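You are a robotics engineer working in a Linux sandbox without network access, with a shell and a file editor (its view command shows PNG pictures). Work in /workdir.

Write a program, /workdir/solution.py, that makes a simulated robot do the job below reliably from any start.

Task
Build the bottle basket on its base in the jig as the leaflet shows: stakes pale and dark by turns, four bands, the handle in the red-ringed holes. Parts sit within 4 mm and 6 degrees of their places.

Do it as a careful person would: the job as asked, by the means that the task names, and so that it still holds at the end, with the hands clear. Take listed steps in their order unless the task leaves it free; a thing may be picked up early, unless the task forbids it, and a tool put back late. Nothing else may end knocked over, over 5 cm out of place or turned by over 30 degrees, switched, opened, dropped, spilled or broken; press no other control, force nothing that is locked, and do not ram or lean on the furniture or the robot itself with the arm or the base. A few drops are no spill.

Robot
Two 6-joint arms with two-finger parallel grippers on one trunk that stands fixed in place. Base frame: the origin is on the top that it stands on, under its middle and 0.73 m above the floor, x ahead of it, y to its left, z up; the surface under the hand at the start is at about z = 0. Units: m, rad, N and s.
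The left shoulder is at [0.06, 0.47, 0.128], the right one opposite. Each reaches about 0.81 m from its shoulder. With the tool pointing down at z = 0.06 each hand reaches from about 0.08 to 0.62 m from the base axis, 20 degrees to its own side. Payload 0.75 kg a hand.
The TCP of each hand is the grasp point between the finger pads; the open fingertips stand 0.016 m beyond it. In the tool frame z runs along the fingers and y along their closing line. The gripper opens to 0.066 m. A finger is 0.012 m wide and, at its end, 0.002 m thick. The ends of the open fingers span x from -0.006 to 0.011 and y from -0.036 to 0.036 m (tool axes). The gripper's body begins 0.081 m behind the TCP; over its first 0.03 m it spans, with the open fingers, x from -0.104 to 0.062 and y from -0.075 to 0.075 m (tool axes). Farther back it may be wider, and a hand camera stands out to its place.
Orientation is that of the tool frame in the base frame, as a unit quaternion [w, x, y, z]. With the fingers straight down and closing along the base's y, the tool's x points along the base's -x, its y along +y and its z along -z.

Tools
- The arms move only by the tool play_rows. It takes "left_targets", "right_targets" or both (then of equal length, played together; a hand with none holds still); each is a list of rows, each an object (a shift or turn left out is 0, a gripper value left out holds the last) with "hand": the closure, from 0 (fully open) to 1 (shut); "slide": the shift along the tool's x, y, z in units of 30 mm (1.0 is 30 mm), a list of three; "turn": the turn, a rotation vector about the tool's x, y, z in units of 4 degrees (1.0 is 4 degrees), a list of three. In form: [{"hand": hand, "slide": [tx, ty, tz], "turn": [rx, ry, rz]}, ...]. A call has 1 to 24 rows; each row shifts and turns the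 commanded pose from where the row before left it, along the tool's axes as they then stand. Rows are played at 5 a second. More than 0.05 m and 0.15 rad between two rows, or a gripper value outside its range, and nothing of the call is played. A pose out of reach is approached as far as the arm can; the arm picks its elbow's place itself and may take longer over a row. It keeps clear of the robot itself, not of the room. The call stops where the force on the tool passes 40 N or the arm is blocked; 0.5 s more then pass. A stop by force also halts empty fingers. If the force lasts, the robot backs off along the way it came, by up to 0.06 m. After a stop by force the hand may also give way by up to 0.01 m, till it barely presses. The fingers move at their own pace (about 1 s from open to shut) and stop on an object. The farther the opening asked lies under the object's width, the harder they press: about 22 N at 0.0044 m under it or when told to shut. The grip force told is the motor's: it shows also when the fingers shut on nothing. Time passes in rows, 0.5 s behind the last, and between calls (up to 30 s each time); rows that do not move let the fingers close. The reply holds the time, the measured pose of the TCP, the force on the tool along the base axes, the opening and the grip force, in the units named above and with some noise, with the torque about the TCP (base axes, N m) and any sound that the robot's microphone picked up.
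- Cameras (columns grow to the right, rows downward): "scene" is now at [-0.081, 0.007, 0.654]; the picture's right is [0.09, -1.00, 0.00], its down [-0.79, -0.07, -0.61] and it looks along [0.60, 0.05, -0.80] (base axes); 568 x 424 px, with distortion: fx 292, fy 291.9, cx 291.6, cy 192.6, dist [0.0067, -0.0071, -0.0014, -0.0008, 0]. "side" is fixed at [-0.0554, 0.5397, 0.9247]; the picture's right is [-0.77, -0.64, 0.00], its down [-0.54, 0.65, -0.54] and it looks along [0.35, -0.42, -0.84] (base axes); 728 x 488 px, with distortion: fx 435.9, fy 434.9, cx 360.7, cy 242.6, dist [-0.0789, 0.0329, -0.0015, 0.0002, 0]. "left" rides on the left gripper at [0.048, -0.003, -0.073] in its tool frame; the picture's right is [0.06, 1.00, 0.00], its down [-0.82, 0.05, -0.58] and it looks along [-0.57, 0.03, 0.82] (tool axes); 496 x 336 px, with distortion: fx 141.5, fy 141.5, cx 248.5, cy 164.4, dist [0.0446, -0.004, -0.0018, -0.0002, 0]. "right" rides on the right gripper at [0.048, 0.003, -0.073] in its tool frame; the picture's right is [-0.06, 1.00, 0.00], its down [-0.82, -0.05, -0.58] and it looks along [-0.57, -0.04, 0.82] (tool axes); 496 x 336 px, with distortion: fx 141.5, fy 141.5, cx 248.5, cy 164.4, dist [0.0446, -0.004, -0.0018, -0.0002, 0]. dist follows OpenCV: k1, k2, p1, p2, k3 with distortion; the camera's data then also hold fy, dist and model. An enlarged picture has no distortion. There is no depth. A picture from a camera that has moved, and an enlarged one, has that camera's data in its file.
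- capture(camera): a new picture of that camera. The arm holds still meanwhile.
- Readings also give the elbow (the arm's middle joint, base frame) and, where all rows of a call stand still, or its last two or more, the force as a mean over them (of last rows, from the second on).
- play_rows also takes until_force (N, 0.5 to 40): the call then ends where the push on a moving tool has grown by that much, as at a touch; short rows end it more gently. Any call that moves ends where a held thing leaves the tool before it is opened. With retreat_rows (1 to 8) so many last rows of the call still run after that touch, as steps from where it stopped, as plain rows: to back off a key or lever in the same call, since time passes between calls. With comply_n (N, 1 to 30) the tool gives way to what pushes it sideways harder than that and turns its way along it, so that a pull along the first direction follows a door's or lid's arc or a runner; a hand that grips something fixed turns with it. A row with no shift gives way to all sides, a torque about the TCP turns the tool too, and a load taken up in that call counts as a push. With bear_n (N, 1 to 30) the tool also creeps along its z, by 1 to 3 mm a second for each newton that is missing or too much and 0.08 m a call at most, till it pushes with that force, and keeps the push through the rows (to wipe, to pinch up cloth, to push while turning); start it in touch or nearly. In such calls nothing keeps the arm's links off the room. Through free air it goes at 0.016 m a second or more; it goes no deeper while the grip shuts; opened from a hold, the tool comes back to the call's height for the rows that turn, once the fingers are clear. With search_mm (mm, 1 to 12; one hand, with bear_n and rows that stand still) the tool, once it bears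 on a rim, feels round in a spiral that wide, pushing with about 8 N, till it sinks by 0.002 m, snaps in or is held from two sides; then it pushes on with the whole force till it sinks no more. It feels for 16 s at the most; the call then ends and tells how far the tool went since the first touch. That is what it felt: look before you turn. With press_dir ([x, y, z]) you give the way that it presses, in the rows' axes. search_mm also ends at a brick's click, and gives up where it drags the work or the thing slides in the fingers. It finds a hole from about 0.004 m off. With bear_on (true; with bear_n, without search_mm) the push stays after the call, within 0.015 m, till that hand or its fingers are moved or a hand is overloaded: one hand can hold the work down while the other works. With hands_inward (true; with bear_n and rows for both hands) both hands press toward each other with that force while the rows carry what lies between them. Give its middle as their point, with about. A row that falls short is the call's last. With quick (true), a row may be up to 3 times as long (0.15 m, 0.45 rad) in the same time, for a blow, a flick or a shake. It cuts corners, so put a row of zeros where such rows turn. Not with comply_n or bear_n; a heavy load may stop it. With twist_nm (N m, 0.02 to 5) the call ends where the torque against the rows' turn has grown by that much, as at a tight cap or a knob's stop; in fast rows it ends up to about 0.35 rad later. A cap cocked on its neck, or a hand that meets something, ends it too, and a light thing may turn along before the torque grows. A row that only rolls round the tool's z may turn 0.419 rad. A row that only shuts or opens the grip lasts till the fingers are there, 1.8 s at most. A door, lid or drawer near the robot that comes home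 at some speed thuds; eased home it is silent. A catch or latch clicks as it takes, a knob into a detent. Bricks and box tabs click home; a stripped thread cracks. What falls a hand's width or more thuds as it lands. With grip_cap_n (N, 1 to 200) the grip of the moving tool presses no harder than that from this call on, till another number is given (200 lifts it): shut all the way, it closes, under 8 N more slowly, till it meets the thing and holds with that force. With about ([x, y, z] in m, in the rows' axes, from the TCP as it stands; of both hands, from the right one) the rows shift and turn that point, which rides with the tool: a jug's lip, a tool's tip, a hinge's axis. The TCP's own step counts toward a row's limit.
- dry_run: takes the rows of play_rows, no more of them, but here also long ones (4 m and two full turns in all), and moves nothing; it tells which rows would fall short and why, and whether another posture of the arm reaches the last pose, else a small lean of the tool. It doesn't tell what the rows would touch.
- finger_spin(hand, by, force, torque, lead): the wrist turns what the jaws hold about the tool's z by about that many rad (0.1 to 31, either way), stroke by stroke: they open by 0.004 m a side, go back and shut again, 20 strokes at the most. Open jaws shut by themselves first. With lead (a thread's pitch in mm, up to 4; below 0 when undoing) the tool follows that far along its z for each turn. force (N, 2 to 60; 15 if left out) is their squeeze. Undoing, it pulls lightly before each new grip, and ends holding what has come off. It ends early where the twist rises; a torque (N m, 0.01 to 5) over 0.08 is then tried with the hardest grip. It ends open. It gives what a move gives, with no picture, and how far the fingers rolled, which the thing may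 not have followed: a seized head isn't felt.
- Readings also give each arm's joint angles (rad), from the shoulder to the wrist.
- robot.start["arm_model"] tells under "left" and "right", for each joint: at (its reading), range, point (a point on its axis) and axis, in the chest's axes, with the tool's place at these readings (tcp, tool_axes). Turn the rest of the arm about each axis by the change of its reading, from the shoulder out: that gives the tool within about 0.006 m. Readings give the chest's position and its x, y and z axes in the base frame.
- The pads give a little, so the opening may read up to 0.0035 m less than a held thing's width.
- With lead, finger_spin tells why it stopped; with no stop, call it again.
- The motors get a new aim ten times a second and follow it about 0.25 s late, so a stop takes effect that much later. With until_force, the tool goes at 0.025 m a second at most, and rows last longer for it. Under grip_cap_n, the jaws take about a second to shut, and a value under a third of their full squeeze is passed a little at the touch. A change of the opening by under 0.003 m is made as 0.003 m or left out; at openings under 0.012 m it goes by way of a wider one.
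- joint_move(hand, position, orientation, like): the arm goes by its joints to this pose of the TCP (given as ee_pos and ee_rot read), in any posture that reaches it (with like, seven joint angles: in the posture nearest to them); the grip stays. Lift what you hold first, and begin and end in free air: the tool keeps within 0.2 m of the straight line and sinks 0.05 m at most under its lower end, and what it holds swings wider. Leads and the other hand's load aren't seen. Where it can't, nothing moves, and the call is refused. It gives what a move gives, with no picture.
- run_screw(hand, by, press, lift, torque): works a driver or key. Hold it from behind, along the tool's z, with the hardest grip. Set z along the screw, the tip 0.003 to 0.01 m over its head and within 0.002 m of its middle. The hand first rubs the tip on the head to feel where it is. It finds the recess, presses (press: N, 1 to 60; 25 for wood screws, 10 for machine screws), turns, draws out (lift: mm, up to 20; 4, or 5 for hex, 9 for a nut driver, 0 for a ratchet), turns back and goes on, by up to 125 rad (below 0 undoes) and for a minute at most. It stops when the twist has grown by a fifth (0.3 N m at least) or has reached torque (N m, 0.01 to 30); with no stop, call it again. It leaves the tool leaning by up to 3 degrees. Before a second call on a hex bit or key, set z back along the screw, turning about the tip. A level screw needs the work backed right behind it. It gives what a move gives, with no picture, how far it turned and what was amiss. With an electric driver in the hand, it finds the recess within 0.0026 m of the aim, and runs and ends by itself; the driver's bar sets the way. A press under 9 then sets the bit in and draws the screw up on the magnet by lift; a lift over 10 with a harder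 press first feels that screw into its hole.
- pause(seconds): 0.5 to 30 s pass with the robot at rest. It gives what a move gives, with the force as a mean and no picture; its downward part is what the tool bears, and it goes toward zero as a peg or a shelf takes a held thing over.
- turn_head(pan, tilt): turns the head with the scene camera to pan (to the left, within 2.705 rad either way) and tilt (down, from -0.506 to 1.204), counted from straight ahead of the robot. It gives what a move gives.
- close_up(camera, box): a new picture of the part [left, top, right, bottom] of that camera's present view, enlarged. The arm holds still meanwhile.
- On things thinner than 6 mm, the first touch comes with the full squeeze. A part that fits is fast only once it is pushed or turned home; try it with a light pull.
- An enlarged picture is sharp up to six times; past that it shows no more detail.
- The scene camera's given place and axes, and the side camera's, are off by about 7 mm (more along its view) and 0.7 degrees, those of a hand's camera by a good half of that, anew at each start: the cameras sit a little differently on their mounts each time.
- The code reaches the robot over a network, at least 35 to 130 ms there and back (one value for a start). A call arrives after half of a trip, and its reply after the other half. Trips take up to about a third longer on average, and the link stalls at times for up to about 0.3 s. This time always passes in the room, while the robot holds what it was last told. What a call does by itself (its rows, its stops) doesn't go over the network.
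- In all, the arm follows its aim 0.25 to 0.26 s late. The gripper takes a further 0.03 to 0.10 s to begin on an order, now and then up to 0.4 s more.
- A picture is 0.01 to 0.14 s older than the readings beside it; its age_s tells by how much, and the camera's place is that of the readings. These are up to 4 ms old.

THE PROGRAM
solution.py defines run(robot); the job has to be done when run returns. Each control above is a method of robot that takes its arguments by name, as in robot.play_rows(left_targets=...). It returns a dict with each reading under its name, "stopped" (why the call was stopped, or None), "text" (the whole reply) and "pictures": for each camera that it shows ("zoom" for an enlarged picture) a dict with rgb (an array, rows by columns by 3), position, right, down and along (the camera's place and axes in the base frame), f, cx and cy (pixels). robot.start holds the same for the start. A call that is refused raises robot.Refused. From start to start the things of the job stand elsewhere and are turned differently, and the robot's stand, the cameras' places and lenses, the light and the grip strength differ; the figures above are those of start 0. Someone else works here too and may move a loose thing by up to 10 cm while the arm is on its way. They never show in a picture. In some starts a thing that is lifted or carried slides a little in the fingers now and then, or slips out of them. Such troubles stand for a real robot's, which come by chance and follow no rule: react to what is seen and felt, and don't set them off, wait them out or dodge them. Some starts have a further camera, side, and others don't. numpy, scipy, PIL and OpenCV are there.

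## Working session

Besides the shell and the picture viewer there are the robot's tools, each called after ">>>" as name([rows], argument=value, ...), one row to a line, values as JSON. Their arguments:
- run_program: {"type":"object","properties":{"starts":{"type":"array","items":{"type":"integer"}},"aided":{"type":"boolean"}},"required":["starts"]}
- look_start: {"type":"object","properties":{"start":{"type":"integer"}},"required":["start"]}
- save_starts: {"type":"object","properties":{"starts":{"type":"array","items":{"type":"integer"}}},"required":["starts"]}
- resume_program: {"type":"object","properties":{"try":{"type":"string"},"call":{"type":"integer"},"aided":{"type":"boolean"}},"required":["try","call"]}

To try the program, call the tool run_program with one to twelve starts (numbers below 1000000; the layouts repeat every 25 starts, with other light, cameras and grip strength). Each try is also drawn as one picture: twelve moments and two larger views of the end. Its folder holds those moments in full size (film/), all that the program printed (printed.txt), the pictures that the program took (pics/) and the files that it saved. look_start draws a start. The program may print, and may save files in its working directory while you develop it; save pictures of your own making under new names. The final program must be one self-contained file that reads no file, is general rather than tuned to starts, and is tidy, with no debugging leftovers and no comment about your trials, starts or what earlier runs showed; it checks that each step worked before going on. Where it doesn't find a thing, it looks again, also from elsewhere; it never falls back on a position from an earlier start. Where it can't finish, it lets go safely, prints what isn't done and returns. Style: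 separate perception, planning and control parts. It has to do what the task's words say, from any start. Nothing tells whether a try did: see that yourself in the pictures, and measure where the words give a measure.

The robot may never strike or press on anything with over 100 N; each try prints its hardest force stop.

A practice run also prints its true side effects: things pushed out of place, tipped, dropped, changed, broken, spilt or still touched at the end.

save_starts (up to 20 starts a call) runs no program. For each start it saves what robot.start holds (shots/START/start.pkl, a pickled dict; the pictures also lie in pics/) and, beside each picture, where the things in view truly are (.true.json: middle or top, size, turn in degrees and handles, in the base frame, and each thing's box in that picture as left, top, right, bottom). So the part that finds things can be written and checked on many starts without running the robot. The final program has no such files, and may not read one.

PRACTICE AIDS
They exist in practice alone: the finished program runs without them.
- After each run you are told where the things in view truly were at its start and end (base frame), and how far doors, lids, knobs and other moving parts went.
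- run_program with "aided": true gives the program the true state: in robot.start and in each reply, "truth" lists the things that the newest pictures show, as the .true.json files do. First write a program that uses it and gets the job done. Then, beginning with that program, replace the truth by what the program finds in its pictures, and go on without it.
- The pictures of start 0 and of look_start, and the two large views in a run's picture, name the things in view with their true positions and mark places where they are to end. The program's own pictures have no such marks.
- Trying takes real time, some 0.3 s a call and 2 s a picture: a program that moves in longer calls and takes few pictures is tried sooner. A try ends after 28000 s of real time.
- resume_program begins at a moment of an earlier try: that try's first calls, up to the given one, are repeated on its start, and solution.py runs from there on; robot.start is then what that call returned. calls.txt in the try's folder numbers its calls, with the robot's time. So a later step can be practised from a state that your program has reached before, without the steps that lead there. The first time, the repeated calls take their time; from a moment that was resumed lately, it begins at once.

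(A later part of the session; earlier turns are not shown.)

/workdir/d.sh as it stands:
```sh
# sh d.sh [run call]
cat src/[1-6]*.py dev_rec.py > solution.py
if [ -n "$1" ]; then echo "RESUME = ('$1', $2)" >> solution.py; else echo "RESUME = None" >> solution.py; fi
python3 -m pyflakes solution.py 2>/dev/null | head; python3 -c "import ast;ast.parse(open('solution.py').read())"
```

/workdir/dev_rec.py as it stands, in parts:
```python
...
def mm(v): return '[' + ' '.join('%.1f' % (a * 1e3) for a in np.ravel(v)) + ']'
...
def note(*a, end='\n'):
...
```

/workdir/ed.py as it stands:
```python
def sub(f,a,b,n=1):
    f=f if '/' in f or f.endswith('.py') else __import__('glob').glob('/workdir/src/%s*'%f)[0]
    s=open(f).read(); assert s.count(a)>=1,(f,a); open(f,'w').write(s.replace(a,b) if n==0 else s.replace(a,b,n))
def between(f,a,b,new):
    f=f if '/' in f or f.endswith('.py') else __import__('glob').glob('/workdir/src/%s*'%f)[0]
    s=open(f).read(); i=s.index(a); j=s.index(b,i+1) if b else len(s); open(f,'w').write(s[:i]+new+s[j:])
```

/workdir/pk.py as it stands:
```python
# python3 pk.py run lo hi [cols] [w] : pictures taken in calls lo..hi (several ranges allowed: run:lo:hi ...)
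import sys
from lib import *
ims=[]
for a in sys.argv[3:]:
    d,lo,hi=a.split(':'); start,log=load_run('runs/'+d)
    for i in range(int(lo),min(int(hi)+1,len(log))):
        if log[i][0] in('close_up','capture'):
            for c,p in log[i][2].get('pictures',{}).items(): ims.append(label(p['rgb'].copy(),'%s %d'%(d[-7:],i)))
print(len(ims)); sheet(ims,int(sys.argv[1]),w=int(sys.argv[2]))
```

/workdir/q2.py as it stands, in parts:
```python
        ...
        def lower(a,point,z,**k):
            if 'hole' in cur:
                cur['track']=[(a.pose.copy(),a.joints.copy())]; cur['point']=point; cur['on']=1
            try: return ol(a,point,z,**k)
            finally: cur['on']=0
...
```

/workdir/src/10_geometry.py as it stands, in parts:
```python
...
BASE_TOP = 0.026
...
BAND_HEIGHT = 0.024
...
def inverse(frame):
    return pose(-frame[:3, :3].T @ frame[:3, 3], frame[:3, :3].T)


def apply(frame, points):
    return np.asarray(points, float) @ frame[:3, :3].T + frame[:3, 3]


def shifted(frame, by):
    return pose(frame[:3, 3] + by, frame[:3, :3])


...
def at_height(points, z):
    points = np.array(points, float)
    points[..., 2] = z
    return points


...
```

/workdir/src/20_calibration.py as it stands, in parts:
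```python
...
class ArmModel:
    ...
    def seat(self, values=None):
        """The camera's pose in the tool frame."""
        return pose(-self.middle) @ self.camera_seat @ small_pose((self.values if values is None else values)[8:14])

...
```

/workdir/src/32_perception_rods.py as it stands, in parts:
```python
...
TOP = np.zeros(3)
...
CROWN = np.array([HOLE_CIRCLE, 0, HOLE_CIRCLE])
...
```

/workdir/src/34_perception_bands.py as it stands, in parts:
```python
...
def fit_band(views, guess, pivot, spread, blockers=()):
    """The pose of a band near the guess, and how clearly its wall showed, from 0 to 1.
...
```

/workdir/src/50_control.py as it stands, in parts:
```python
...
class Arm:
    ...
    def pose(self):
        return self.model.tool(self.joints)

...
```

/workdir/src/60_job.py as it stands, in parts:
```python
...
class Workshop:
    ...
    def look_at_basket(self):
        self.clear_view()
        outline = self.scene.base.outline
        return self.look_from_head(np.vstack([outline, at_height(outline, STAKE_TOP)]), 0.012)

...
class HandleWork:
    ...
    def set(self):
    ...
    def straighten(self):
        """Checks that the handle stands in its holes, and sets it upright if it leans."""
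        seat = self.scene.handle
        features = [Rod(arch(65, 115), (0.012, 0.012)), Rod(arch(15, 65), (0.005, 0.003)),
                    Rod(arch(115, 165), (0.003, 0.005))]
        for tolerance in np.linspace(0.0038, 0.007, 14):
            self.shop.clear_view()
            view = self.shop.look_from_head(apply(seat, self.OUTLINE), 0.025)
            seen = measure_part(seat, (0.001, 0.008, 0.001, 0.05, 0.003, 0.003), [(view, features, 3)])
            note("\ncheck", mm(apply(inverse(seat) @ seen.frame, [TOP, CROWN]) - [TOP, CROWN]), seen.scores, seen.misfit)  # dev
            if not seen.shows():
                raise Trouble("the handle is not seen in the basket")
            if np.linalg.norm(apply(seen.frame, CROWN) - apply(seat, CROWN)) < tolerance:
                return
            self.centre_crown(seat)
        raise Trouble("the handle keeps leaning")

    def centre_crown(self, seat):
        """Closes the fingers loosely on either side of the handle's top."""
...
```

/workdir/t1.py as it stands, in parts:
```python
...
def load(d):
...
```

```bash
cd /workdir && cat runs/035_start30/notes.txt; python3 pk.py 5 340 035_start30:5:28
```

```text
tool in seat [59.4 0.0 65.9] [0.98 -0.00 -0.17 -0.00 -1.00 0.00 -0.17 0.00 -0.98]
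parked head [-0.3 -5.3 -0.1] [0.67 0.62 0.59]
   open crown 0.00 0.12 -6.55 0.64 tool [-0.5] op 44.90
   caged crown -0.17 0.49 0.22 0.60 tool [-0.4] op 9.60
   caged crown 1.35 0.45 0.87 0.60 tool [-0.4] op 9.60
   opened crown 0.00 0.22 3.26 0.61 tool [-0.2] op 29.70
   3s crown 0.00 0.26 3.08 0.62 tool [-0.3] op 29.70
   23s crown 0.00 0.23 3.26 0.63 tool [-0.5] op 29.70
parked head [-0.3 4.2 -0.1] [0.63 0.70 0.56]
   open crown 0.00 0.23 3.30 0.64 tool [-0.5] op 44.60
   closing crown 0.00 0.25 3.19 0.61 tool [0.2] op 29.70
   closing crown 0.00 0.26 3.15 0.61 tool [-0.2] op 23.80
   closing crown 0.00 0.26 3.15 0.61 tool [-0.6] op 19.50
   closing crown 0.00 0.25 3.26 0.61 tool [0.5] op 15.50
   closing crown 3.09 0.36 2.26 0.61 tool [-0.1] op 12.50
   caged crown -0.30 0.47 0.18 0.60 tool [0.8] op 9.20
   caged crown 0.73 0.47 0.53 0.60 tool [0.6] op 9.20
   opened crown 0.00 0.07 -7.16 0.63 tool [-0.8] op 30.40
   3s crown 0.00 0.08 -7.27 0.62 tool [-0.9] op 30.40
   23s crown 0.00 0.07 -7.38 0.63 tool [-1.1] op 30.40
parked head [-0.4 -6.1 -0.2] [0.64 0.64 0.57]
   open crown 0.00 0.08 -7.11 0.65 tool [-0.0] op 45.20
   caged crown 0.61 0.46 0.42 0.60 tool [0.6] op 10.20
   caged crown -0.88 0.46 -0.08 0.61 tool [0.7] op 10.20
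   opened crown 0.00 0.14 -5.95 0.62 tool [1.5] op 30.40
   3s crown 0.00 0.18 -5.95 0.63 tool [1.5] op 30.40
   23s crown 0.00 0.15 -5.95 0.62 tool [1.7] op 30.40
parked head [-0.3 -4.9 -0.1] [0.65 0.64 0.59]
   open crown 0.00 0.11 -6.19 0.64 tool [-0.2] op 45.20
   closing crown 0.00 0.13 -6.27 0.62 tool [0.6] op 30.40
   closing crown 0.00 0.13 -6.28 0.63 tool [0.9] op 24.10
   closing crown -5.79 0.36 -2.17 0.66 tool [1.7] op 20.10
   closing crown -5.81 0.37 -2.06 0.63 tool [1.0] op 16.20
   closing crown 0.24 0.47 0.58 0.60 tool [1.4] op 12.20
   caged crown -0.63 0.45 -0.08 0.61 tool [1.4] op 9.90
   caged crown -0.80 0.46 0.00 0.60 tool [1.6] op 9.90
   opened crown 0.00 0.15 -6.44 0.62 tool [2.2] op 30.00
   3s crown 0.00 0.12 -6.18 0.62 tool [2.3] op 30.00
   23s crown 0.00 0.11 -6.37 0.61 tool [2.4] op 30.00
parked head [-0.4 -5.4 -0.2] [0.65 0.62 0.58]
   open crown 0.00 0.10 -6.29 0.65 tool [-0.3] op 44.90
   caged crown 0.99 0.45 1.02 0.61 tool [-0.1] op 9.90
   caged crown 2.14 0.41 1.41 0.62 tool [-0.1] op 9.90
   opened crown 0.90 0.46 0.76 0.63 tool [-1.3] op 30.00
   3s crown 1.00 0.43 1.42 0.60 tool [-0.7] op 30.00
   23s crown 0.77 0.43 1.35 0.61 tool [0.1] op 30.00
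5
```

View /workdir/v/a.png

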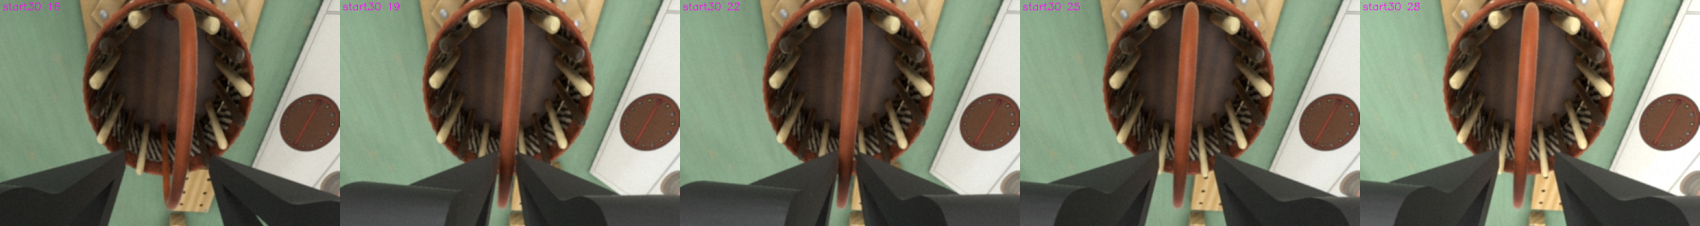

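```bash
cd /workdir && grep -B3 -A3 TROUBLE runs/021_start14/notes.txt | cut -c1-330; cat runs/021_start14/printed.txt | tail -5; python3 - <<'E'
import pickle,re,glob
import numpy as np
for d in sorted(glob.glob('runs/0[23]*')):
    try: s,log=pickle.load(open(d+'/rec.pkl','rb'))
    except Exception as e: continue
    for i,(n,a,r) in enumerate(log):
        t=r.get('text','')
        m=[l for l in t.split('\n') if re.search('thud|left the|slid|sound|click',l,re.I) and 'none' not in l.lower()]
        if m or r.get('stopped'): print(d[5:],i,n,r.get('stopped'),[x[:110] for x in m])
E
```

```text
    seated [1.6 -0.7 0.0] 0.63 ([0.355, 0.061, 0.038], 0) 
597 striped 
tops 12[-0.3 -5.7] 1[1.8 -1.2] 5[-0.3 4.5] 15[-4.2 0.0]
[('red', '[166.7 271.3]'), ('striped', '[334.2 513.8]')] left lying [0.0 -0.4 -1.0] 0.56 op 0.00 TROUBLE 621 the striped band was not gripped

623 striped 
tops 12[-0.3 -5.7] 1[1.8 -1.2] 5[-0.3 4.5] 15[-4.2 -0.3]
[('red', '[166.7 271.3]'), ('striped', '[419.7 552.2]')] left lying [-0.6 -0.8 1.5] 0.58 op 2.40 STOPPED 641 stopped in row 4 (left hand): the held thing left the tool; the commanded pose is now the measured one
TROUBLE 641 the striped band has slipped from the fingers

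643 striped 
tops 12[-0.3 -5.7] 1[1.8 -1.2] 5[-0.3 4.5] 15[-4.2 -0.3]
The basket is built.

MISS=4 AGAIN=6 nudge=2 TROUBLE=2 STOPPED=1 calls 780
021_start14 640 play_rows stopped in row 4 (left hand): the held thing left the tool; the commanded pose is now the measured one ['stopped in row 4 (left hand): the held thing left the tool; the commanded pose is now the measured one']
```

```bash
cd /workdir && python3 - <<'E'
import pickle,re,glob
import numpy as np
s,log=pickle.load(open('runs/021_start14/rec.pkl','rb'))
for i in range(630,643):
    n,a,r=log[i]; print(i,n,len(a.get('left_targets',[])),r.get('clock'),r.get('left_ee_pos'),r.get('left_opening'),r.get('left_gripper_force'))
print(log[640][2]['text']); print(log[641][2]['text'][:300]); print(set(log[640][2]))
E
grep -n "striped" runs/021_start14/notes.txt | cut -c1-50; grep -A3 "^643" runs/021_start14/notes.txt | cut -c1-300
```

```text
630 play_rows 6 646.8 [0.4266, 0.6056, 0.0588] 0.0299 0.1
631 play_rows 1 647.6 [0.4263, 0.6064, 0.0585] 0.0299 0.1
632 play_rows 1 648.3 [0.4259, 0.606, 0.0576] 0.0299 0.0
633 play_rows 1 649.1 [0.4254, 0.6072, 0.0571] 0.0299 0.1
634 play_rows 1 649.8 [0.4242, 0.6074, 0.057] 0.0299 0.0
635 play_rows 1 650.6 [0.4238, 0.6079, 0.0569] 0.0299 0.1
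636 play_rows 1 651.3 [0.4244, 0.6092, 0.0571] 0.0299 0.1
637 play_rows 6 653.1 [0.4178, 0.6079, 0.0282] 0.0299 0.0
638 play_rows 1 654.2 [0.4186, 0.6072, 0.0282] 0.0024 20.7
639 play_rows 3 655.4 [0.4178, 0.6083, 0.0566] 0.0024 21.0
640 play_rows 5 657.3 [0.4139, 0.615, 0.1496] 0.0 16.5
641 play_rows 2 658.3 [0.4119, 0.6191, 0.1775] 0.0 16.6
642 play_rows 8 660.5 [0.4172, 0.4081, 0.3129] 0.0 16.1
clock: 657.3
left_ee_pos: [0.4139, 0.615, 0.1496]
left_ee_rot: [0.051, -0.123, 0.991, 0.026]
left_contact_force: [-0.4, 0.5, 1.1]
left_moment: [-0.02, -0.02, -0.03]
left_opening: 0.0
left_gripper_force: 16.5
left_joint angles: [-0.375, 0.037, 0.0, 1.794, -0.028, 1.199, -0.122]
left_elbow: [0.1261, 0.4959, 0.426]
right_ee_pos: [0.4147, -0.4214, 0.3148]
right_ee_rot: [0.213, -0.091, 0.972, 0.034]
right_contact_force: [0.8, 0.2, 1.4]
right_moment: [-0.01, 0.1, 0.0]
right_opening: 0.0095
right_gripper_force: 0.1
right_joint angles: [0.101, -0.258, 0.0, 1.62, 0.065, 1.351, -0.086]
right_elbow: [0.0412, -0.4719, 0.433]
left joints allow a turn about the tool's z of: [2.793, -3.142]
chest position: [0.0002, 0.0, 0.128]
chest axes: [[1.0, 0.0, 0.0], [0.0, 1.0, 0.0], [0.0, 0.0, 1.0]]
head pan, tilt: [0.072, 0.942]
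stopped in row 4 (left hand): the held thing left the tool; the commanded pose is now the measured one
clock: 658.3
left_ee_pos: [0.4119, 0.6191, 0.1775]
left_ee_rot: [0.055, -0.131, 0.989, 0.039]
left_contact_force: [-0.8, 1.0, -3.1]
left_moment: [-0.02, -0.03, -0.05]
left_opening: 0.0
left_gripper_force: 16.6
left_joint angles: [-0.375, 0.007, 0.0, 1.738, -0.052, 1.272, -0.099]
left_elbow: [0.117, 
{'left_gripper_force', 'right_ee_rot', 'left_contact_force', 'clock', 'right_opening', 'left_ee_rot', 'chest axes', 'right_gripper_force', 'stopped in row 4 (left hand)', 'truth', 'right_contact_force', 'pictures', 'left_moment', 'text', 'left_elbow', 'left_ee_pos', 'stopped', 'head pan, tilt', "left joints allow a turn about the tool's z of", 'left_joint angles', 'right_joint angles', 'right_elbow', 'left_opening', 'chest position', 'right_ee_pos', 'right_moment'}
38:[('red', '[166.8 271.5]'), ('striped', '[166.1 
40:555 striped 
42:[('red', '[166.7 271.4]'), ('striped', '[166.1 
44:597 striped 
46:[('red', '[166.7 271.3]'), ('striped', '[334.2 
48:623 striped 
50:[('red', '[166.7 271.3]'), ('striped', '[419.7 
51:TROUBLE 641 the striped band has slipped from t
53:643 striped 
55:[('red', '[166.8 271.5]'), ('striped', '[420.5 
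643 striped 
tops 12[-0.3 -5.7] 1[1.8 -1.2] 5[-0.3 4.5] 15[-4.2 -0.3]
[('red', '[166.8 271.5]'), ('striped', '[420.5 573.2]')] left lying [-0.5 -0.9 1.1] 0.57 op 1.70 held [4.3 1.2 0.8] [-0.38 0.91 3.30] 0.59 AGAIN held [4.5 1.3 1.0] [-0.32 0.48 3.38] 0.60 held [-0.3 -0.2 -0.7] [-0.38 -0.35 -0.58] 0.63 held [0.3 0.7 0.8] [0.14 1.22 0.50] 0.62 let go [2.8 0.6 68.9] 
    seated [2.2 4.1 0.0] 0.63 ([0.357, 0.064, 0.086], 0) nudge left [1.3 0.3 1.8] 
```

```bash
cd /workdir && python3 - <<'E'
from ed import *
sub('60',"""            if np.linalg.norm(apply(seen.frame, CROWN) - apply(seat, CROWN)) < tolerance:
                return
            self.centre_crown(seat)
""","""            lean = apply(inverse(seat) @ seen.frame, CROWN) - CROWN
            if np.linalg.norm(lean) < tolerance:
                note("top band", mm(fit_band([self.shop.look_at_basket()], pose(at_height(self.scene.base.centre, BASE_TOP + 3 * BAND_HEIGHT)), TOP, (0.004, 0.004, 0.0003, 0.003, 0.003, 0.001))[0][:2, 3] - self.scene.base.centre[:2]))  # dev
                return
            self.centre_crown(shifted(seat, -0.0015 * np.sign(lean[1]) * seat[:3, 1]))      # just past the upright
""")
E
sh d.sh
```

```text
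(no output)
```

>>> run_program(starts=[41,43,44,50,51,52,53,54,55,56,57,58], aided=true)

```text
start 41: the program ran to its end; ended at 1002 s after 900 calls; force stops 0; side effects: none; picture: runs/036_start41/film.png
truly, at the start (base frame, m): pale stake middle [0.35, 0.211, 0.069], turned -90.0 degrees; pale stake middle [0.39, 0.211, 0.069], turned -90.0 degrees; pale stake middle [0.35, 0.177, 0.069], turned -90.0 degrees; pale stake middle [0.39, 0.177, 0.069], turned -90.0 degrees; pale stake middle [0.35, 0.143, 0.069], turned -90.0 degrees; pale stake middle [0.391, 0.142, 0.069], turned -90.0 degrees; pale stake middle [0.349, 0.108, 0.069], turned -90.0 degrees; pale stake middle [0.39, 0.109, 0.069], turned -90.0 degrees; dark stake middle [0.35, -0.191, 0.069], turned -90.0 degrees; dark stake middle [0.39, -0.191, 0.069], turned -90.0 degrees; dark stake middle [0.35, -0.225, 0.069], turned -90.0 degrees; dark stake middle [0.39, -0.225, 0.069], turned -90.0 degrees; dark stake middle [0.35, -0.259, 0.069], turned -90.0 degrees; dark stake middle [0.39, -0.259, 0.069], turned -90.0 degrees; black woven band middle [0.088, -0.166, 0.012], turned 111.0 degrees; striped woven band middle [0.242, 0.356, 0.012], turned 122.0 degrees
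truly, at the end (base frame, m): pale stake middle [0.327, -0.094, 0.073], turned -92.0 degrees; pale stake middle [0.282, -0.091, 0.073], turned -83.0 degrees; pale stake middle [0.358, -0.059, 0.073], turned -128.0 degrees; pale stake middle [0.251, -0.062, 0.073], turned -123.0 degrees; pale stake middle [0.359, -0.018, 0.073], turned -103.0 degrees; pale stake middle [0.251, -0.018, 0.073], turned -80.0 degrees; pale stake middle [0.327, 0.013, 0.073], turned -100.0 degrees; pale stake middle [0.285, 0.012, 0.073], turned -110.0 degrees; dark stake middle [0.346, -0.081, 0.073], turned -82.0 degrees; dark stake middle [0.264, -0.081, 0.073], turned -74.0 degrees; dark stake middle [0.363, -0.04, 0.073], turned -80.0 degrees; dark stake middle [0.247, -0.04, 0.073], turned -68.0 degrees; dark stake middle [0.346, 0.001, 0.073], turned -107.0 degrees; dark stake middle [0.266, 0.0, 0.073], turned -65.0 degrees; black woven band middle [0.303, -0.041, 0.038], turned 28.0 degrees; striped woven band middle [0.306, -0.041, 0.086], turned -138.0 degrees
The basket is built.

AGAIN=13 MISS=1 nudge=1 crown=4 calls 900

start 43: the program ran to its end; ended at 1129 s after 977 calls; force stops 0; side effects: none; picture: runs/036_start43/film.png
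truly, at the start (base frame, m): pale stake middle [0.4, 0.261, 0.069], turned -90.0 degrees; pale stake middle [0.44, 0.261, 0.069], turned -90.0 degrees; pale stake middle [0.4, 0.227, 0.069], turned -90.0 degrees; pale stake middle [0.44, 0.227, 0.069], turned -90.0 degrees; pale stake middle [0.4, 0.193, 0.069], turned -90.0 degrees; pale stake middle [0.441, 0.192, 0.069], turned -90.0 degrees; pale stake middle [0.399, 0.158, 0.069], turned -90.0 degrees; pale stake middle [0.44, 0.159, 0.069], turned -90.0 degrees; dark stake middle [0.4, -0.141, 0.069], turned -90.0 degrees; dark stake middle [0.44, -0.141, 0.069], turned -90.0 degrees; dark stake middle [0.4, -0.175, 0.069], turned -90.0 degrees; dark stake middle [0.44, -0.175, 0.069], turned -90.0 degrees; dark stake middle [0.4, -0.209, 0.069], turned -90.0 degrees; dark stake middle [0.44, -0.209, 0.069], turned -90.0 degrees; black woven band middle [0.154, -0.133, 0.012], turned -62.0 degrees; striped woven band middle [0.242, 0.359, 0.012], turned -94.0 degrees
truly, at the end (base frame, m): pale stake middle [0.378, -0.043, 0.073], turned -124.0 degrees; pale stake middle [0.332, -0.04, 0.073], turned -67.0 degrees; pale stake middle [0.409, -0.012, 0.073], turned -44.0 degrees; pale stake middle [0.301, -0.012, 0.073], turned -126.0 degrees; pale stake middle [0.407, 0.032, 0.073], turned -71.0 degrees; pale stake middle [0.304, 0.032, 0.073], turned -70.0 degrees; pale stake middle [0.377, 0.061, 0.073], turned -97.0 degrees; pale stake middle [0.334, 0.062, 0.073], turned -111.0 degrees; dark stake middle [0.396, -0.03, 0.073], turned -81.0 degrees; dark stake middle [0.314, -0.031, 0.073], turned -72.0 degrees; dark stake middle [0.411, 0.013, 0.073], turned -77.0 degrees; dark stake middle [0.297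, 0.01, 0.073], turned -71.0 degrees; dark stake middle [0.395, 0.05, 0.073], turned -113.0 degrees; dark stake middle [0.317, 0.051, 0.073], turned -63.0 degrees; black woven band middle [0.355, 0.009, 0.038], turned -135.0 degrees; striped woven band middle [0.354, 0.009, 0.086], turned 3.0 degrees
The basket is built.

AGAIN=16 nudge=4 MISS=1 crown=1 calls 977

start 44: the program ran to its end; ended at 1214 s after 1026 calls; force stops 0; side effects: none; picture: runs/036_start44/film.png
truly, at the start (base frame, m): pale stake middle [0.4, 0.261, 0.069], turned -90.0 degrees; pale stake middle [0.44, 0.261, 0.069], turned -90.0 degrees; pale stake middle [0.4, 0.227, 0.069], turned -90.0 degrees; pale stake middle [0.44, 0.227, 0.069], turned -90.0 degrees; pale stake middle [0.4, 0.193, 0.069], turned -90.0 degrees; pale stake middle [0.441, 0.192, 0.069], turned -90.0 degrees; pale stake middle [0.399, 0.158, 0.069], turned -90.0 degrees; pale stake middle [0.44, 0.159, 0.069], turned -90.0 degrees; dark stake middle [0.4, -0.141, 0.069], turned -90.0 degrees; dark stake middle [0.44, -0.141, 0.069], turned -90.0 degrees; dark stake middle [0.4, -0.175, 0.069], turned -90.0 degrees; dark stake middle [0.44, -0.175, 0.069], turned -90.0 degrees; dark stake middle [0.4, -0.209, 0.069], turned -90.0 degrees; dark stake middle [0.44, -0.209, 0.069], turned -90.0 degrees; black woven band middle [0.118, -0.158, 0.012], turned -134.0 degrees; striped woven band middle [0.353, 0.418, 0.012], turned 88.0 degrees
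truly, at the end (base frame, m): pale stake middle [0.378, -0.043, 0.073], turned -107.0 degrees; pale stake middle [0.333, -0.04, 0.073], turned -101.0 degrees; pale stake middle [0.409, -0.011, 0.073], turned -67.0 degrees; pale stake middle [0.302, -0.012, 0.073], turned -127.0 degrees; pale stake middle [0.408, 0.033, 0.073], turned -105.0 degrees; pale stake middle [0.301, 0.033, 0.073], turned -83.0 degrees; pale stake middle [0.377, 0.065, 0.073], turned -98.0 degrees; pale stake middle [0.333, 0.062, 0.073], turned -111.0 degrees; dark stake middle [0.396, -0.03, 0.073], turned -83.0 degrees; dark stake middle [0.314, -0.03, 0.073], turned -75.0 degrees; dark stake middle [0.413, 0.011, 0.073], turned -108.0 degrees; dark stake middle [0.297, 0.01, 0.073], turned -72.0 degrees; dark stake middle [0.396, 0.052, 0.073], turned -48.0 degrees; dark stake middle [0.314, 0.05, 0.073], turned -65.0 degrees; black woven band middle [0.356, 0.01, 0.038], turned 154.0 degrees; striped woven band middle [0.353, 0.01, 0.086], turned 96.0 degrees
Trying again, because the striped band was not gripped.
The basket is built.

AGAIN=16 MISS=1 nudge=1 TROUBLE=1 crown=8 calls 1026

start 50: the program ran to its end; ended at 967 s after 881 calls; force stops 0; side effects: none; picture: runs/036_start50/film.png
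truly, at the start (base frame, m): pale stake middle [0.4, 0.311, 0.069], turned -90.0 degrees; pale stake middle [0.44, 0.311, 0.069], turned -90.0 degrees; pale stake middle [0.4, 0.277, 0.069], turned -90.0 degrees; pale stake middle [0.44, 0.277, 0.069], turned -90.0 degrees; pale stake middle [0.4, 0.243, 0.069], turned -90.0 degrees; pale stake middle [0.441, 0.242, 0.069], turned -90.0 degrees; pale stake middle [0.399, 0.208, 0.069], turned -90.0 degrees; pale stake middle [0.44, 0.209, 0.069], turned -90.0 degrees; dark stake middle [0.4, -0.091, 0.069], turned -90.0 degrees; dark stake middle [0.44, -0.091, 0.069], turned -90.0 degrees; dark stake middle [0.4, -0.125, 0.069], turned -90.0 degrees; dark stake middle [0.44, -0.125, 0.069], turned -90.0 degrees; dark stake middle [0.4, -0.159, 0.069], turned -90.0 degrees; dark stake middle [0.44, -0.159, 0.069], turned -90.0 degrees; black woven band middle [0.164, -0.105, 0.012], turned -83.0 degrees; striped woven band middle [0.273, 0.474, 0.012], turned 179.0 degrees
truly, at the end (base frame, m): pale stake middle [0.377, 0.006, 0.073], turned -129.0 degrees; pale stake middle [0.409, 0.082, 0.073], turned -127.0 degrees; pale stake middle [0.409, 0.038, 0.073], turned -98.0 degrees; pale stake middle [0.302, 0.038, 0.073], turned -153.0 degrees; pale stake middle [0.333, 0.006, 0.073], turned -108.0 degrees; pale stake middle [0.302, 0.081, 0.073], turned -94.0 degrees; pale stake middle [0.377, 0.113, 0.073], turned -93.0 degrees; pale stake middle [0.333, 0.113, 0.073], turned -108.0 degrees; dark stake middle [0.396, 0.019, 0.073], turned -82.0 degrees; dark stake middle [0.314, 0.019, 0.073], turned -73.0 degrees; dark stake middle [0.413, 0.06, 0.073], turned -107.0 degrees; dark stake middle [0.297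, 0.06, 0.073], turned -68.0 degrees; dark stake middle [0.396, 0.101, 0.073], turned -43.0 degrees; dark stake middle [0.314, 0.1, 0.073], turned -69.0 degrees; black woven band middle [0.355, 0.058, 0.038], turned -155.0 degrees; striped woven band middle [0.356, 0.059, 0.086], turned -118.0 degrees
Trying again, because the black band was not gripped.
The basket is built.

AGAIN=14 nudge=1 TROUBLE=1 crown=1 calls 881

start 51: the program ran to its end; ended at 636 s after 532 calls; force stops 0; side effects: none; picture: runs/036_start51/film.png
truly, at the start (base frame, m): pale stake middle [0.4, 0.211, 0.069], turned -90.0 degrees; pale stake middle [0.44, 0.211, 0.069], turned -90.0 degrees; pale stake middle [0.4, 0.177, 0.069], turned -90.0 degrees; pale stake middle [0.44, 0.177, 0.069], turned -90.0 degrees; pale stake middle [0.4, 0.143, 0.069], turned -90.0 degrees; pale stake middle [0.441, 0.142, 0.069], turned -90.0 degrees; pale stake middle [0.399, 0.108, 0.069], turned -90.0 degrees; pale stake middle [0.44, 0.109, 0.069], turned -90.0 degrees; dark stake middle [0.4, -0.191, 0.069], turned -90.0 degrees; dark stake middle [0.44, -0.191, 0.069], turned -90.0 degrees; dark stake middle [0.4, -0.225, 0.069], turned -90.0 degrees; dark stake middle [0.44, -0.225, 0.069], turned -90.0 degrees; dark stake middle [0.4, -0.259, 0.069], turned -90.0 degrees; dark stake middle [0.44, -0.259, 0.069], turned -90.0 degrees; black woven band middle [0.267, -0.244, 0.012], turned -125.0 degrees; striped woven band middle [0.234, 0.38, 0.012], turned 168.0 degrees
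truly, at the end (base frame, m): pale stake middle [0.4, 0.211, 0.069], turned -90.0 degrees; pale stake middle [0.377, -0.094, 0.073], turned -98.0 degrees; pale stake middle [0.4, 0.177, 0.069], turned -90.0 degrees; pale stake middle [0.409, -0.061, 0.073], turned -69.0 degrees; pale stake middle [0.4, 0.143, 0.069], turned -90.0 degrees; pale stake middle [0.332, -0.091, 0.073], turned -77.0 degrees; pale stake middle [0.399, 0.108, 0.069], turned -90.0 degrees; pale stake middle [0.409, -0.018, 0.073], turned -101.0 degrees; dark stake middle [0.396, -0.081, 0.073], turned -83.0 degrees; dark stake middle [0.314, -0.081, 0.073], turned -74.0 degrees; dark stake middle [0.413, -0.04, 0.073], turned -84.0 degrees; dark stake middle [0.297, -0.04, 0.073], turned -68.0 degrees; dark stake middle [0.396, 0.001, 0.073], turned -51.0 degrees; dark stake middle [0.314, 0.001, 0.073], turned -71.0 degrees; black woven band middle [0.267, -0.244, 0.012], turned -125.0 degrees; striped woven band middle [0.234, 0.38, 0.012], turned 168.0 degrees
Trying again, because a pale stake could not be gripped.
Trying again, because a pale stake could not be gripped.
Trying again, because a pale stake could not be gripped.
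Trying again, because a pale stake could not be gripped.
Trying again, because a pale stake could not be gripped.
Stopped because a pale stake could not be gripped. Not done: pale stakes, black band, striped band, striped band, red band, handle, checking the handle.

AGAIN=6 MISS=1 TROUBLE=5 calls 532

start 52: the program ran to its end; ended at 1026 s after 932 calls; force stops 0; side effects: none; picture: runs/036_start52/film.png
truly, at the start (base frame, m): pale stake middle [0.4, 0.211, 0.069], turned -90.0 degrees; pale stake middle [0.44, 0.211, 0.069], turned -90.0 degrees; pale stake middle [0.4, 0.177, 0.069], turned -90.0 degrees; pale stake middle [0.44, 0.177, 0.069], turned -90.0 degrees; pale stake middle [0.4, 0.143, 0.069], turned -90.0 degrees; pale stake middle [0.441, 0.142, 0.069], turned -90.0 degrees; pale stake middle [0.399, 0.108, 0.069], turned -90.0 degrees; pale stake middle [0.44, 0.109, 0.069], turned -90.0 degrees; dark stake middle [0.4, -0.191, 0.069], turned -90.0 degrees; dark stake middle [0.44, -0.191, 0.069], turned -90.0 degrees; dark stake middle [0.4, -0.225, 0.069], turned -90.0 degrees; dark stake middle [0.44, -0.225, 0.069], turned -90.0 degrees; dark stake middle [0.4, -0.259, 0.069], turned -90.0 degrees; dark stake middle [0.44, -0.259, 0.069], turned -90.0 degrees; black woven band middle [0.221, -0.248, 0.012], turned 139.0 degrees; striped woven band middle [0.255, 0.362, 0.012], turned -46.0 degrees
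truly, at the end (base frame, m): pale stake middle [0.377, -0.094, 0.073], turned -100.0 degrees; pale stake middle [0.333, -0.093, 0.073], turned -75.0 degrees; pale stake middle [0.409, -0.062, 0.073], turned -78.0 degrees; pale stake middle [0.302, -0.062, 0.073], turned -127.0 degrees; pale stake middle [0.406, -0.017, 0.073], turned -100.0 degrees; pale stake middle [0.303, -0.018, 0.073], turned -79.0 degrees; pale stake middle [0.377, 0.014, 0.073], turned -99.0 degrees; pale stake middle [0.334, 0.012, 0.073], turned -105.0 degrees; dark stake middle [0.396, -0.081, 0.073], turned -85.0 degrees; dark stake middle [0.314, -0.081, 0.073], turned -75.0 degrees; dark stake middle [0.413, -0.04, 0.073], turned -63.0 degrees; dark stake middle [0.298, -0.04, 0.073], turned -65.0 degrees; dark stake middle [0.396, 0.001, 0.073], turned -110.0 degrees; dark stake middle [0.315, 0.0, 0.073], turned -70.0 degrees; black woven band middle [0.355, -0.04, 0.038], turned 68.0 degrees; striped woven band middle [0.357, -0.04, 0.086], turned 46.0 degrees
The basket is built.

AGAIN=11 nudge=1 crown=5 calls 932

start 53: the program ran to its end; ended at 996 s after 889 calls; force stops 0; side effects: none; picture: runs/036_start53/film.png
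truly, at the start (base frame, m): pale stake middle [0.4, 0.311, 0.069], turned -90.0 degrees; pale stake middle [0.44, 0.311, 0.069], turned -90.0 degrees; pale stake middle [0.4, 0.277, 0.069], turned -90.0 degrees; pale stake middle [0.44, 0.277, 0.069], turned -90.0 degrees; pale stake middle [0.4, 0.243, 0.069], turned -90.0 degrees; pale stake middle [0.441, 0.242, 0.069], turned -90.0 degrees; pale stake middle [0.399, 0.208, 0.069], turned -90.0 degrees; pale stake middle [0.44, 0.209, 0.069], turned -90.0 degrees; dark stake middle [0.4, -0.091, 0.069], turned -90.0 degrees; dark stake middle [0.44, -0.091, 0.069], turned -90.0 degrees; dark stake middle [0.4, -0.125, 0.069], turned -90.0 degrees; dark stake middle [0.44, -0.125, 0.069], turned -90.0 degrees; dark stake middle [0.4, -0.159, 0.069], turned -90.0 degrees; dark stake middle [0.44, -0.159, 0.069], turned -90.0 degrees; black woven band middle [0.147, -0.041, 0.012], turned -74.0 degrees; striped woven band middle [0.242, 0.463, 0.012], turned 166.0 degrees
truly, at the end (base frame, m): pale stake middle [0.377, 0.007, 0.073], turned -129.0 degrees; pale stake middle [0.409, 0.082, 0.073], turned -126.0 degrees; pale stake middle [0.408, 0.04, 0.073], turned -97.0 degrees; pale stake middle [0.302, 0.036, 0.073], turned -147.0 degrees; pale stake middle [0.333, 0.007, 0.073], turned -109.0 degrees; pale stake middle [0.302, 0.083, 0.073], turned -98.0 degrees; pale stake middle [0.377, 0.114, 0.073], turned -95.0 degrees; pale stake middle [0.333, 0.114, 0.073], turned -103.0 degrees; dark stake middle [0.396, 0.019, 0.073], turned -84.0 degrees; dark stake middle [0.314, 0.019, 0.073], turned -73.0 degrees; dark stake middle [0.413, 0.06, 0.073], turned -105.0 degrees; dark stake middle [0.297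, 0.06, 0.073], turned -69.0 degrees; dark stake middle [0.396, 0.101, 0.073], turned -44.0 degrees; dark stake middle [0.314, 0.101, 0.073], turned -65.0 degrees; black woven band middle [0.354, 0.059, 0.038], turned -146.0 degrees; striped woven band middle [0.355, 0.062, 0.086], turned -134.0 degrees
The basket is built.

AGAIN=13 nudge=1 crown=2 calls 889

start 54: the program ran to its end; ended at 1040 s after 893 calls; force stops 0; side effects: none; picture: runs/036_start54/film.png
truly, at the start (base frame, m): pale stake middle [0.4, 0.311, 0.069], turned -90.0 degrees; pale stake middle [0.44, 0.311, 0.069], turned -90.0 degrees; pale stake middle [0.4, 0.277, 0.069], turned -90.0 degrees; pale stake middle [0.44, 0.277, 0.069], turned -90.0 degrees; pale stake middle [0.4, 0.243, 0.069], turned -90.0 degrees; pale stake middle [0.441, 0.242, 0.069], turned -90.0 degrees; pale stake middle [0.399, 0.208, 0.069], turned -90.0 degrees; pale stake middle [0.44, 0.209, 0.069], turned -90.0 degrees; dark stake middle [0.4, -0.091, 0.069], turned -90.0 degrees; dark stake middle [0.44, -0.091, 0.069], turned -90.0 degrees; dark stake middle [0.4, -0.125, 0.069], turned -90.0 degrees; dark stake middle [0.44, -0.125, 0.069], turned -90.0 degrees; dark stake middle [0.4, -0.159, 0.069], turned -90.0 degrees; dark stake middle [0.44, -0.159, 0.069], turned -90.0 degrees; black woven band middle [0.2, -0.137, 0.012], turned 109.0 degrees; striped woven band middle [0.334, 0.48, 0.012], turned -124.0 degrees
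truly, at the end (base frame, m): pale stake middle [0.377, 0.006, 0.073], turned -127.0 degrees; pale stake middle [0.408, 0.082, 0.073], turned -128.0 degrees; pale stake middle [0.407, 0.04, 0.073], turned -98.0 degrees; pale stake middle [0.301, 0.038, 0.073], turned -146.0 degrees; pale stake middle [0.333, 0.006, 0.073], turned -107.0 degrees; pale stake middle [0.301, 0.082, 0.073], turned -96.0 degrees; pale stake middle [0.377, 0.114, 0.073], turned -96.0 degrees; pale stake middle [0.333, 0.114, 0.073], turned -112.0 degrees; dark stake middle [0.396, 0.019, 0.073], turned -83.0 degrees; dark stake middle [0.314, 0.019, 0.073], turned -73.0 degrees; dark stake middle [0.413, 0.06, 0.073], turned -107.0 degrees; dark stake middle [0.297, 0.06, 0.073], turned -69.0 degrees; dark stake middle [0.396, 0.101, 0.073], turned -43.0 degrees; dark stake middle [0.314, 0.101, 0.073], turned -65.0 degrees; black woven band middle [0.355, 0.059, 0.038], turned 49.0 degrees; striped woven band middle [0.354, 0.06, 0.086], turned -120.0 degrees
The basket is built.

AGAIN=15 MISS=1 nudge=1 crown=1 calls 893

start 55: the program ran to its end; ended at 1059 s after 927 calls; force stops 0; side effects: none; picture: runs/036_start55/film.png
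truly, at the start (base frame, m): pale stake middle [0.4, 0.311, 0.069], turned -90.0 degrees; pale stake middle [0.44, 0.311, 0.069], turned -90.0 degrees; pale stake middle [0.4, 0.277, 0.069], turned -90.0 degrees; pale stake middle [0.44, 0.277, 0.069], turned -90.0 degrees; pale stake middle [0.4, 0.243, 0.069], turned -90.0 degrees; pale stake middle [0.441, 0.242, 0.069], turned -90.0 degrees; pale stake middle [0.399, 0.208, 0.069], turned -90.0 degrees; pale stake middle [0.44, 0.209, 0.069], turned -90.0 degrees; dark stake middle [0.4, -0.091, 0.069], turned -90.0 degrees; dark stake middle [0.44, -0.091, 0.069], turned -90.0 degrees; dark stake middle [0.4, -0.125, 0.069], turned -90.0 degrees; dark stake middle [0.44, -0.125, 0.069], turned -90.0 degrees; dark stake middle [0.4, -0.159, 0.069], turned -90.0 degrees; dark stake middle [0.44, -0.159, 0.069], turned -90.0 degrees; black woven band middle [0.234, -0.124, 0.012], turned -109.0 degrees; striped woven band middle [0.273, 0.515, 0.012], turned 21.0 degrees
truly, at the end (base frame, m): pale stake middle [0.375, 0.007, 0.073], turned -136.0 degrees; pale stake middle [0.408, 0.082, 0.073], turned -128.0 degrees; pale stake middle [0.409, 0.038, 0.073], turned -94.0 degrees; pale stake middle [0.304, 0.036, 0.073], turned -142.0 degrees; pale stake middle [0.333, 0.006, 0.073], turned -106.0 degrees; pale stake middle [0.304, 0.081, 0.073], turned -95.0 degrees; pale stake middle [0.377, 0.114, 0.073], turned -96.0 degrees; pale stake middle [0.333, 0.114, 0.073], turned -110.0 degrees; dark stake middle [0.396, 0.019, 0.073], turned -80.0 degrees; dark stake middle [0.315, 0.019, 0.073], turned -72.0 degrees; dark stake middle [0.413, 0.06, 0.073], turned -107.0 degrees; dark stake middle [0.299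, 0.06, 0.073], turned -69.0 degrees; dark stake middle [0.396, 0.098, 0.073], turned -34.0 degrees; dark stake middle [0.315, 0.1, 0.073], turned -66.0 degrees; black woven band middle [0.353, 0.058, 0.038], turned -167.0 degrees; striped woven band middle [0.353, 0.059, 0.086], turned 73.0 degrees
The basket is built.

AGAIN=13 MISS=2 nudge=7 calls 927

start 56: the program ran to its end; ended at 1019 s after 888 calls; force stops 0; side effects: none; picture: runs/036_start56/film.png
truly, at the start (base frame, m): pale stake middle [0.4, 0.261, 0.069], turned -90.0 degrees; pale stake middle [0.44, 0.261, 0.069], turned -90.0 degrees; pale stake middle [0.4, 0.227, 0.069], turned -90.0 degrees; pale stake middle [0.44, 0.227, 0.069], turned -90.0 degrees; pale stake middle [0.4, 0.193, 0.069], turned -90.0 degrees; pale stake middle [0.441, 0.192, 0.069], turned -90.0 degrees; pale stake middle [0.399, 0.158, 0.069], turned -90.0 degrees; pale stake middle [0.44, 0.159, 0.069], turned -90.0 degrees; dark stake middle [0.4, -0.141, 0.069], turned -90.0 degrees; dark stake middle [0.44, -0.141, 0.069], turned -90.0 degrees; dark stake middle [0.4, -0.175, 0.069], turned -90.0 degrees; dark stake middle [0.44, -0.175, 0.069], turned -90.0 degrees; dark stake middle [0.4, -0.209, 0.069], turned -90.0 degrees; dark stake middle [0.44, -0.209, 0.069], turned -90.0 degrees; black woven band middle [0.141, -0.142, 0.012], turned 90.0 degrees; striped woven band middle [0.251, 0.396, 0.012], turned -175.0 degrees
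truly, at the end (base frame, m): pale stake middle [0.377, -0.044, 0.073], turned -124.0 degrees; pale stake middle [0.333, -0.044, 0.073], turned -93.0 degrees; pale stake middle [0.409, -0.012, 0.073], turned -100.0 degrees; pale stake middle [0.301, -0.012, 0.073], turned -126.0 degrees; pale stake middle [0.409, 0.032, 0.073], turned -68.0 degrees; pale stake middle [0.302, 0.032, 0.073], turned -77.0 degrees; pale stake middle [0.378, 0.063, 0.073], turned -98.0 degrees; pale stake middle [0.333, 0.062, 0.073], turned -104.0 degrees; dark stake middle [0.396, -0.031, 0.073], turned -83.0 degrees; dark stake middle [0.314, -0.031, 0.073], turned -72.0 degrees; dark stake middle [0.413, 0.01, 0.073], turned -88.0 degrees; dark stake middle [0.297, 0.01, 0.073], turned -69.0 degrees; dark stake middle [0.396, 0.051, 0.073], turned -48.0 degrees; dark stake middle [0.314, 0.051, 0.073], turned -69.0 degrees; black woven band middle [0.355, 0.009, 0.038], turned 18.0 degrees; striped woven band middle [0.354, 0.009, 0.086], turned -86.0 degrees
The basket is built.

AGAIN=13 nudge=3 crown=2 calls 888

start 57: the program ran to its end; ended at 989 s after 850 calls; force stops 0; side effects: none; picture: runs/036_start57/film.png
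truly, at the start (base frame, m): pale stake middle [0.4, 0.311, 0.069], turned -90.0 degrees; pale stake middle [0.44, 0.311, 0.069], turned -90.0 degrees; pale stake middle [0.4, 0.277, 0.069], turned -90.0 degrees; pale stake middle [0.44, 0.277, 0.069], turned -90.0 degrees; pale stake middle [0.4, 0.243, 0.069], turned -90.0 degrees; pale stake middle [0.441, 0.242, 0.069], turned -90.0 degrees; pale stake middle [0.399, 0.208, 0.069], turned -90.0 degrees; pale stake middle [0.44, 0.209, 0.069], turned -90.0 degrees; dark stake middle [0.4, -0.091, 0.069], turned -90.0 degrees; dark stake middle [0.44, -0.091, 0.069], turned -90.0 degrees; dark stake middle [0.4, -0.125, 0.069], turned -90.0 degrees; dark stake middle [0.44, -0.125, 0.069], turned -90.0 degrees; dark stake middle [0.4, -0.159, 0.069], turned -90.0 degrees; dark stake middle [0.44, -0.159, 0.069], turned -90.0 degrees; black woven band middle [0.176, -0.105, 0.012], turned -112.0 degrees; striped woven band middle [0.327, 0.553, 0.012], turned 58.0 degrees
truly, at the end (base frame, m): pale stake middle [0.377, 0.006, 0.073], turned -129.0 degrees; pale stake middle [0.409, 0.082, 0.073], turned -129.0 degrees; pale stake middle [0.409, 0.038, 0.073], turned -95.0 degrees; pale stake middle [0.3, 0.039, 0.073], turned -144.0 degrees; pale stake middle [0.333, 0.007, 0.073], turned -106.0 degrees; pale stake middle [0.301, 0.082, 0.073], turned -80.0 degrees; pale stake middle [0.377, 0.114, 0.073], turned -94.0 degrees; pale stake middle [0.333, 0.114, 0.073], turned -102.0 degrees; dark stake middle [0.396, 0.019, 0.073], turned -80.0 degrees; dark stake middle [0.314, 0.021, 0.073], turned -72.0 degrees; dark stake middle [0.413, 0.06, 0.073], turned -78.0 degrees; dark stake middle [0.299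, 0.06, 0.073], turned -68.0 degrees; dark stake middle [0.396, 0.101, 0.073], turned -42.0 degrees; dark stake middle [0.316, 0.1, 0.073], turned -67.0 degrees; black woven band middle [0.354, 0.06, 0.038], turned -177.0 degrees; striped woven band middle [0.354, 0.059, 0.086], turned 58.0 degrees
The basket is built.

AGAIN=14 MISS=1 nudge=1 calls 850

start 58: the program ran to its end; ended at 1179 s after 1088 calls; force stops 0; side effects: none; picture: runs/036_start58/film.png
truly, at the start (base frame, m): pale stake middle [0.4, 0.311, 0.069], turned -90.0 degrees; pale stake middle [0.44, 0.311, 0.069], turned -90.0 degrees; pale stake middle [0.4, 0.277, 0.069], turned -90.0 degrees; pale stake middle [0.44, 0.277, 0.069], turned -90.0 degrees; pale stake middle [0.4, 0.243, 0.069], turned -90.0 degrees; pale stake middle [0.441, 0.242, 0.069], turned -90.0 degrees; pale stake middle [0.399, 0.208, 0.069], turned -90.0 degrees; pale stake middle [0.44, 0.209, 0.069], turned -90.0 degrees; dark stake middle [0.4, -0.091, 0.069], turned -90.0 degrees; dark stake middle [0.44, -0.091, 0.069], turned -90.0 degrees; dark stake middle [0.4, -0.125, 0.069], turned -90.0 degrees; dark stake middle [0.44, -0.125, 0.069], turned -90.0 degrees; dark stake middle [0.4, -0.159, 0.069], turned -90.0 degrees; dark stake middle [0.44, -0.159, 0.069], turned -90.0 degrees; black woven band middle [0.234, -0.11, 0.012], turned -15.0 degrees; striped woven band middle [0.343, 0.432, 0.012], turned 43.0 degrees
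truly, at the end (base frame, m): pale stake middle [0.377, 0.006, 0.073], turned -102.0 degrees; pale stake middle [0.408, 0.082, 0.073], turned -129.0 degrees; pale stake middle [0.409, 0.038, 0.073], turned -67.0 degrees; pale stake middle [0.301, 0.037, 0.073], turned -167.0 degrees; pale stake middle [0.333, 0.006, 0.073], turned -82.0 degrees; pale stake middle [0.301, 0.082, 0.073], turned -90.0 degrees; pale stake middle [0.376, 0.111, 0.073], turned -95.0 degrees; pale stake middle [0.333, 0.114, 0.073], turned -113.0 degrees; dark stake middle [0.396, 0.019, 0.073], turned -84.0 degrees; dark stake middle [0.314, 0.019, 0.073], turned -73.0 degrees; dark stake middle [0.413, 0.06, 0.073], turned -107.0 degrees; dark stake middle [0.297, 0.06, 0.073], turned -70.0 degrees; dark stake middle [0.396, 0.101, 0.073], turned -47.0 degrees; dark stake middle [0.314, 0.101, 0.073], turned -67.0 degrees; black woven band middle [0.355, 0.061, 0.038], turned -67.0 degrees; striped woven band middle [0.357, 0.061, 0.086], turned 47.0 degrees
The basket is built.

MISS=7 AGAIN=20 nudge=2 crown=3 calls 1088
```

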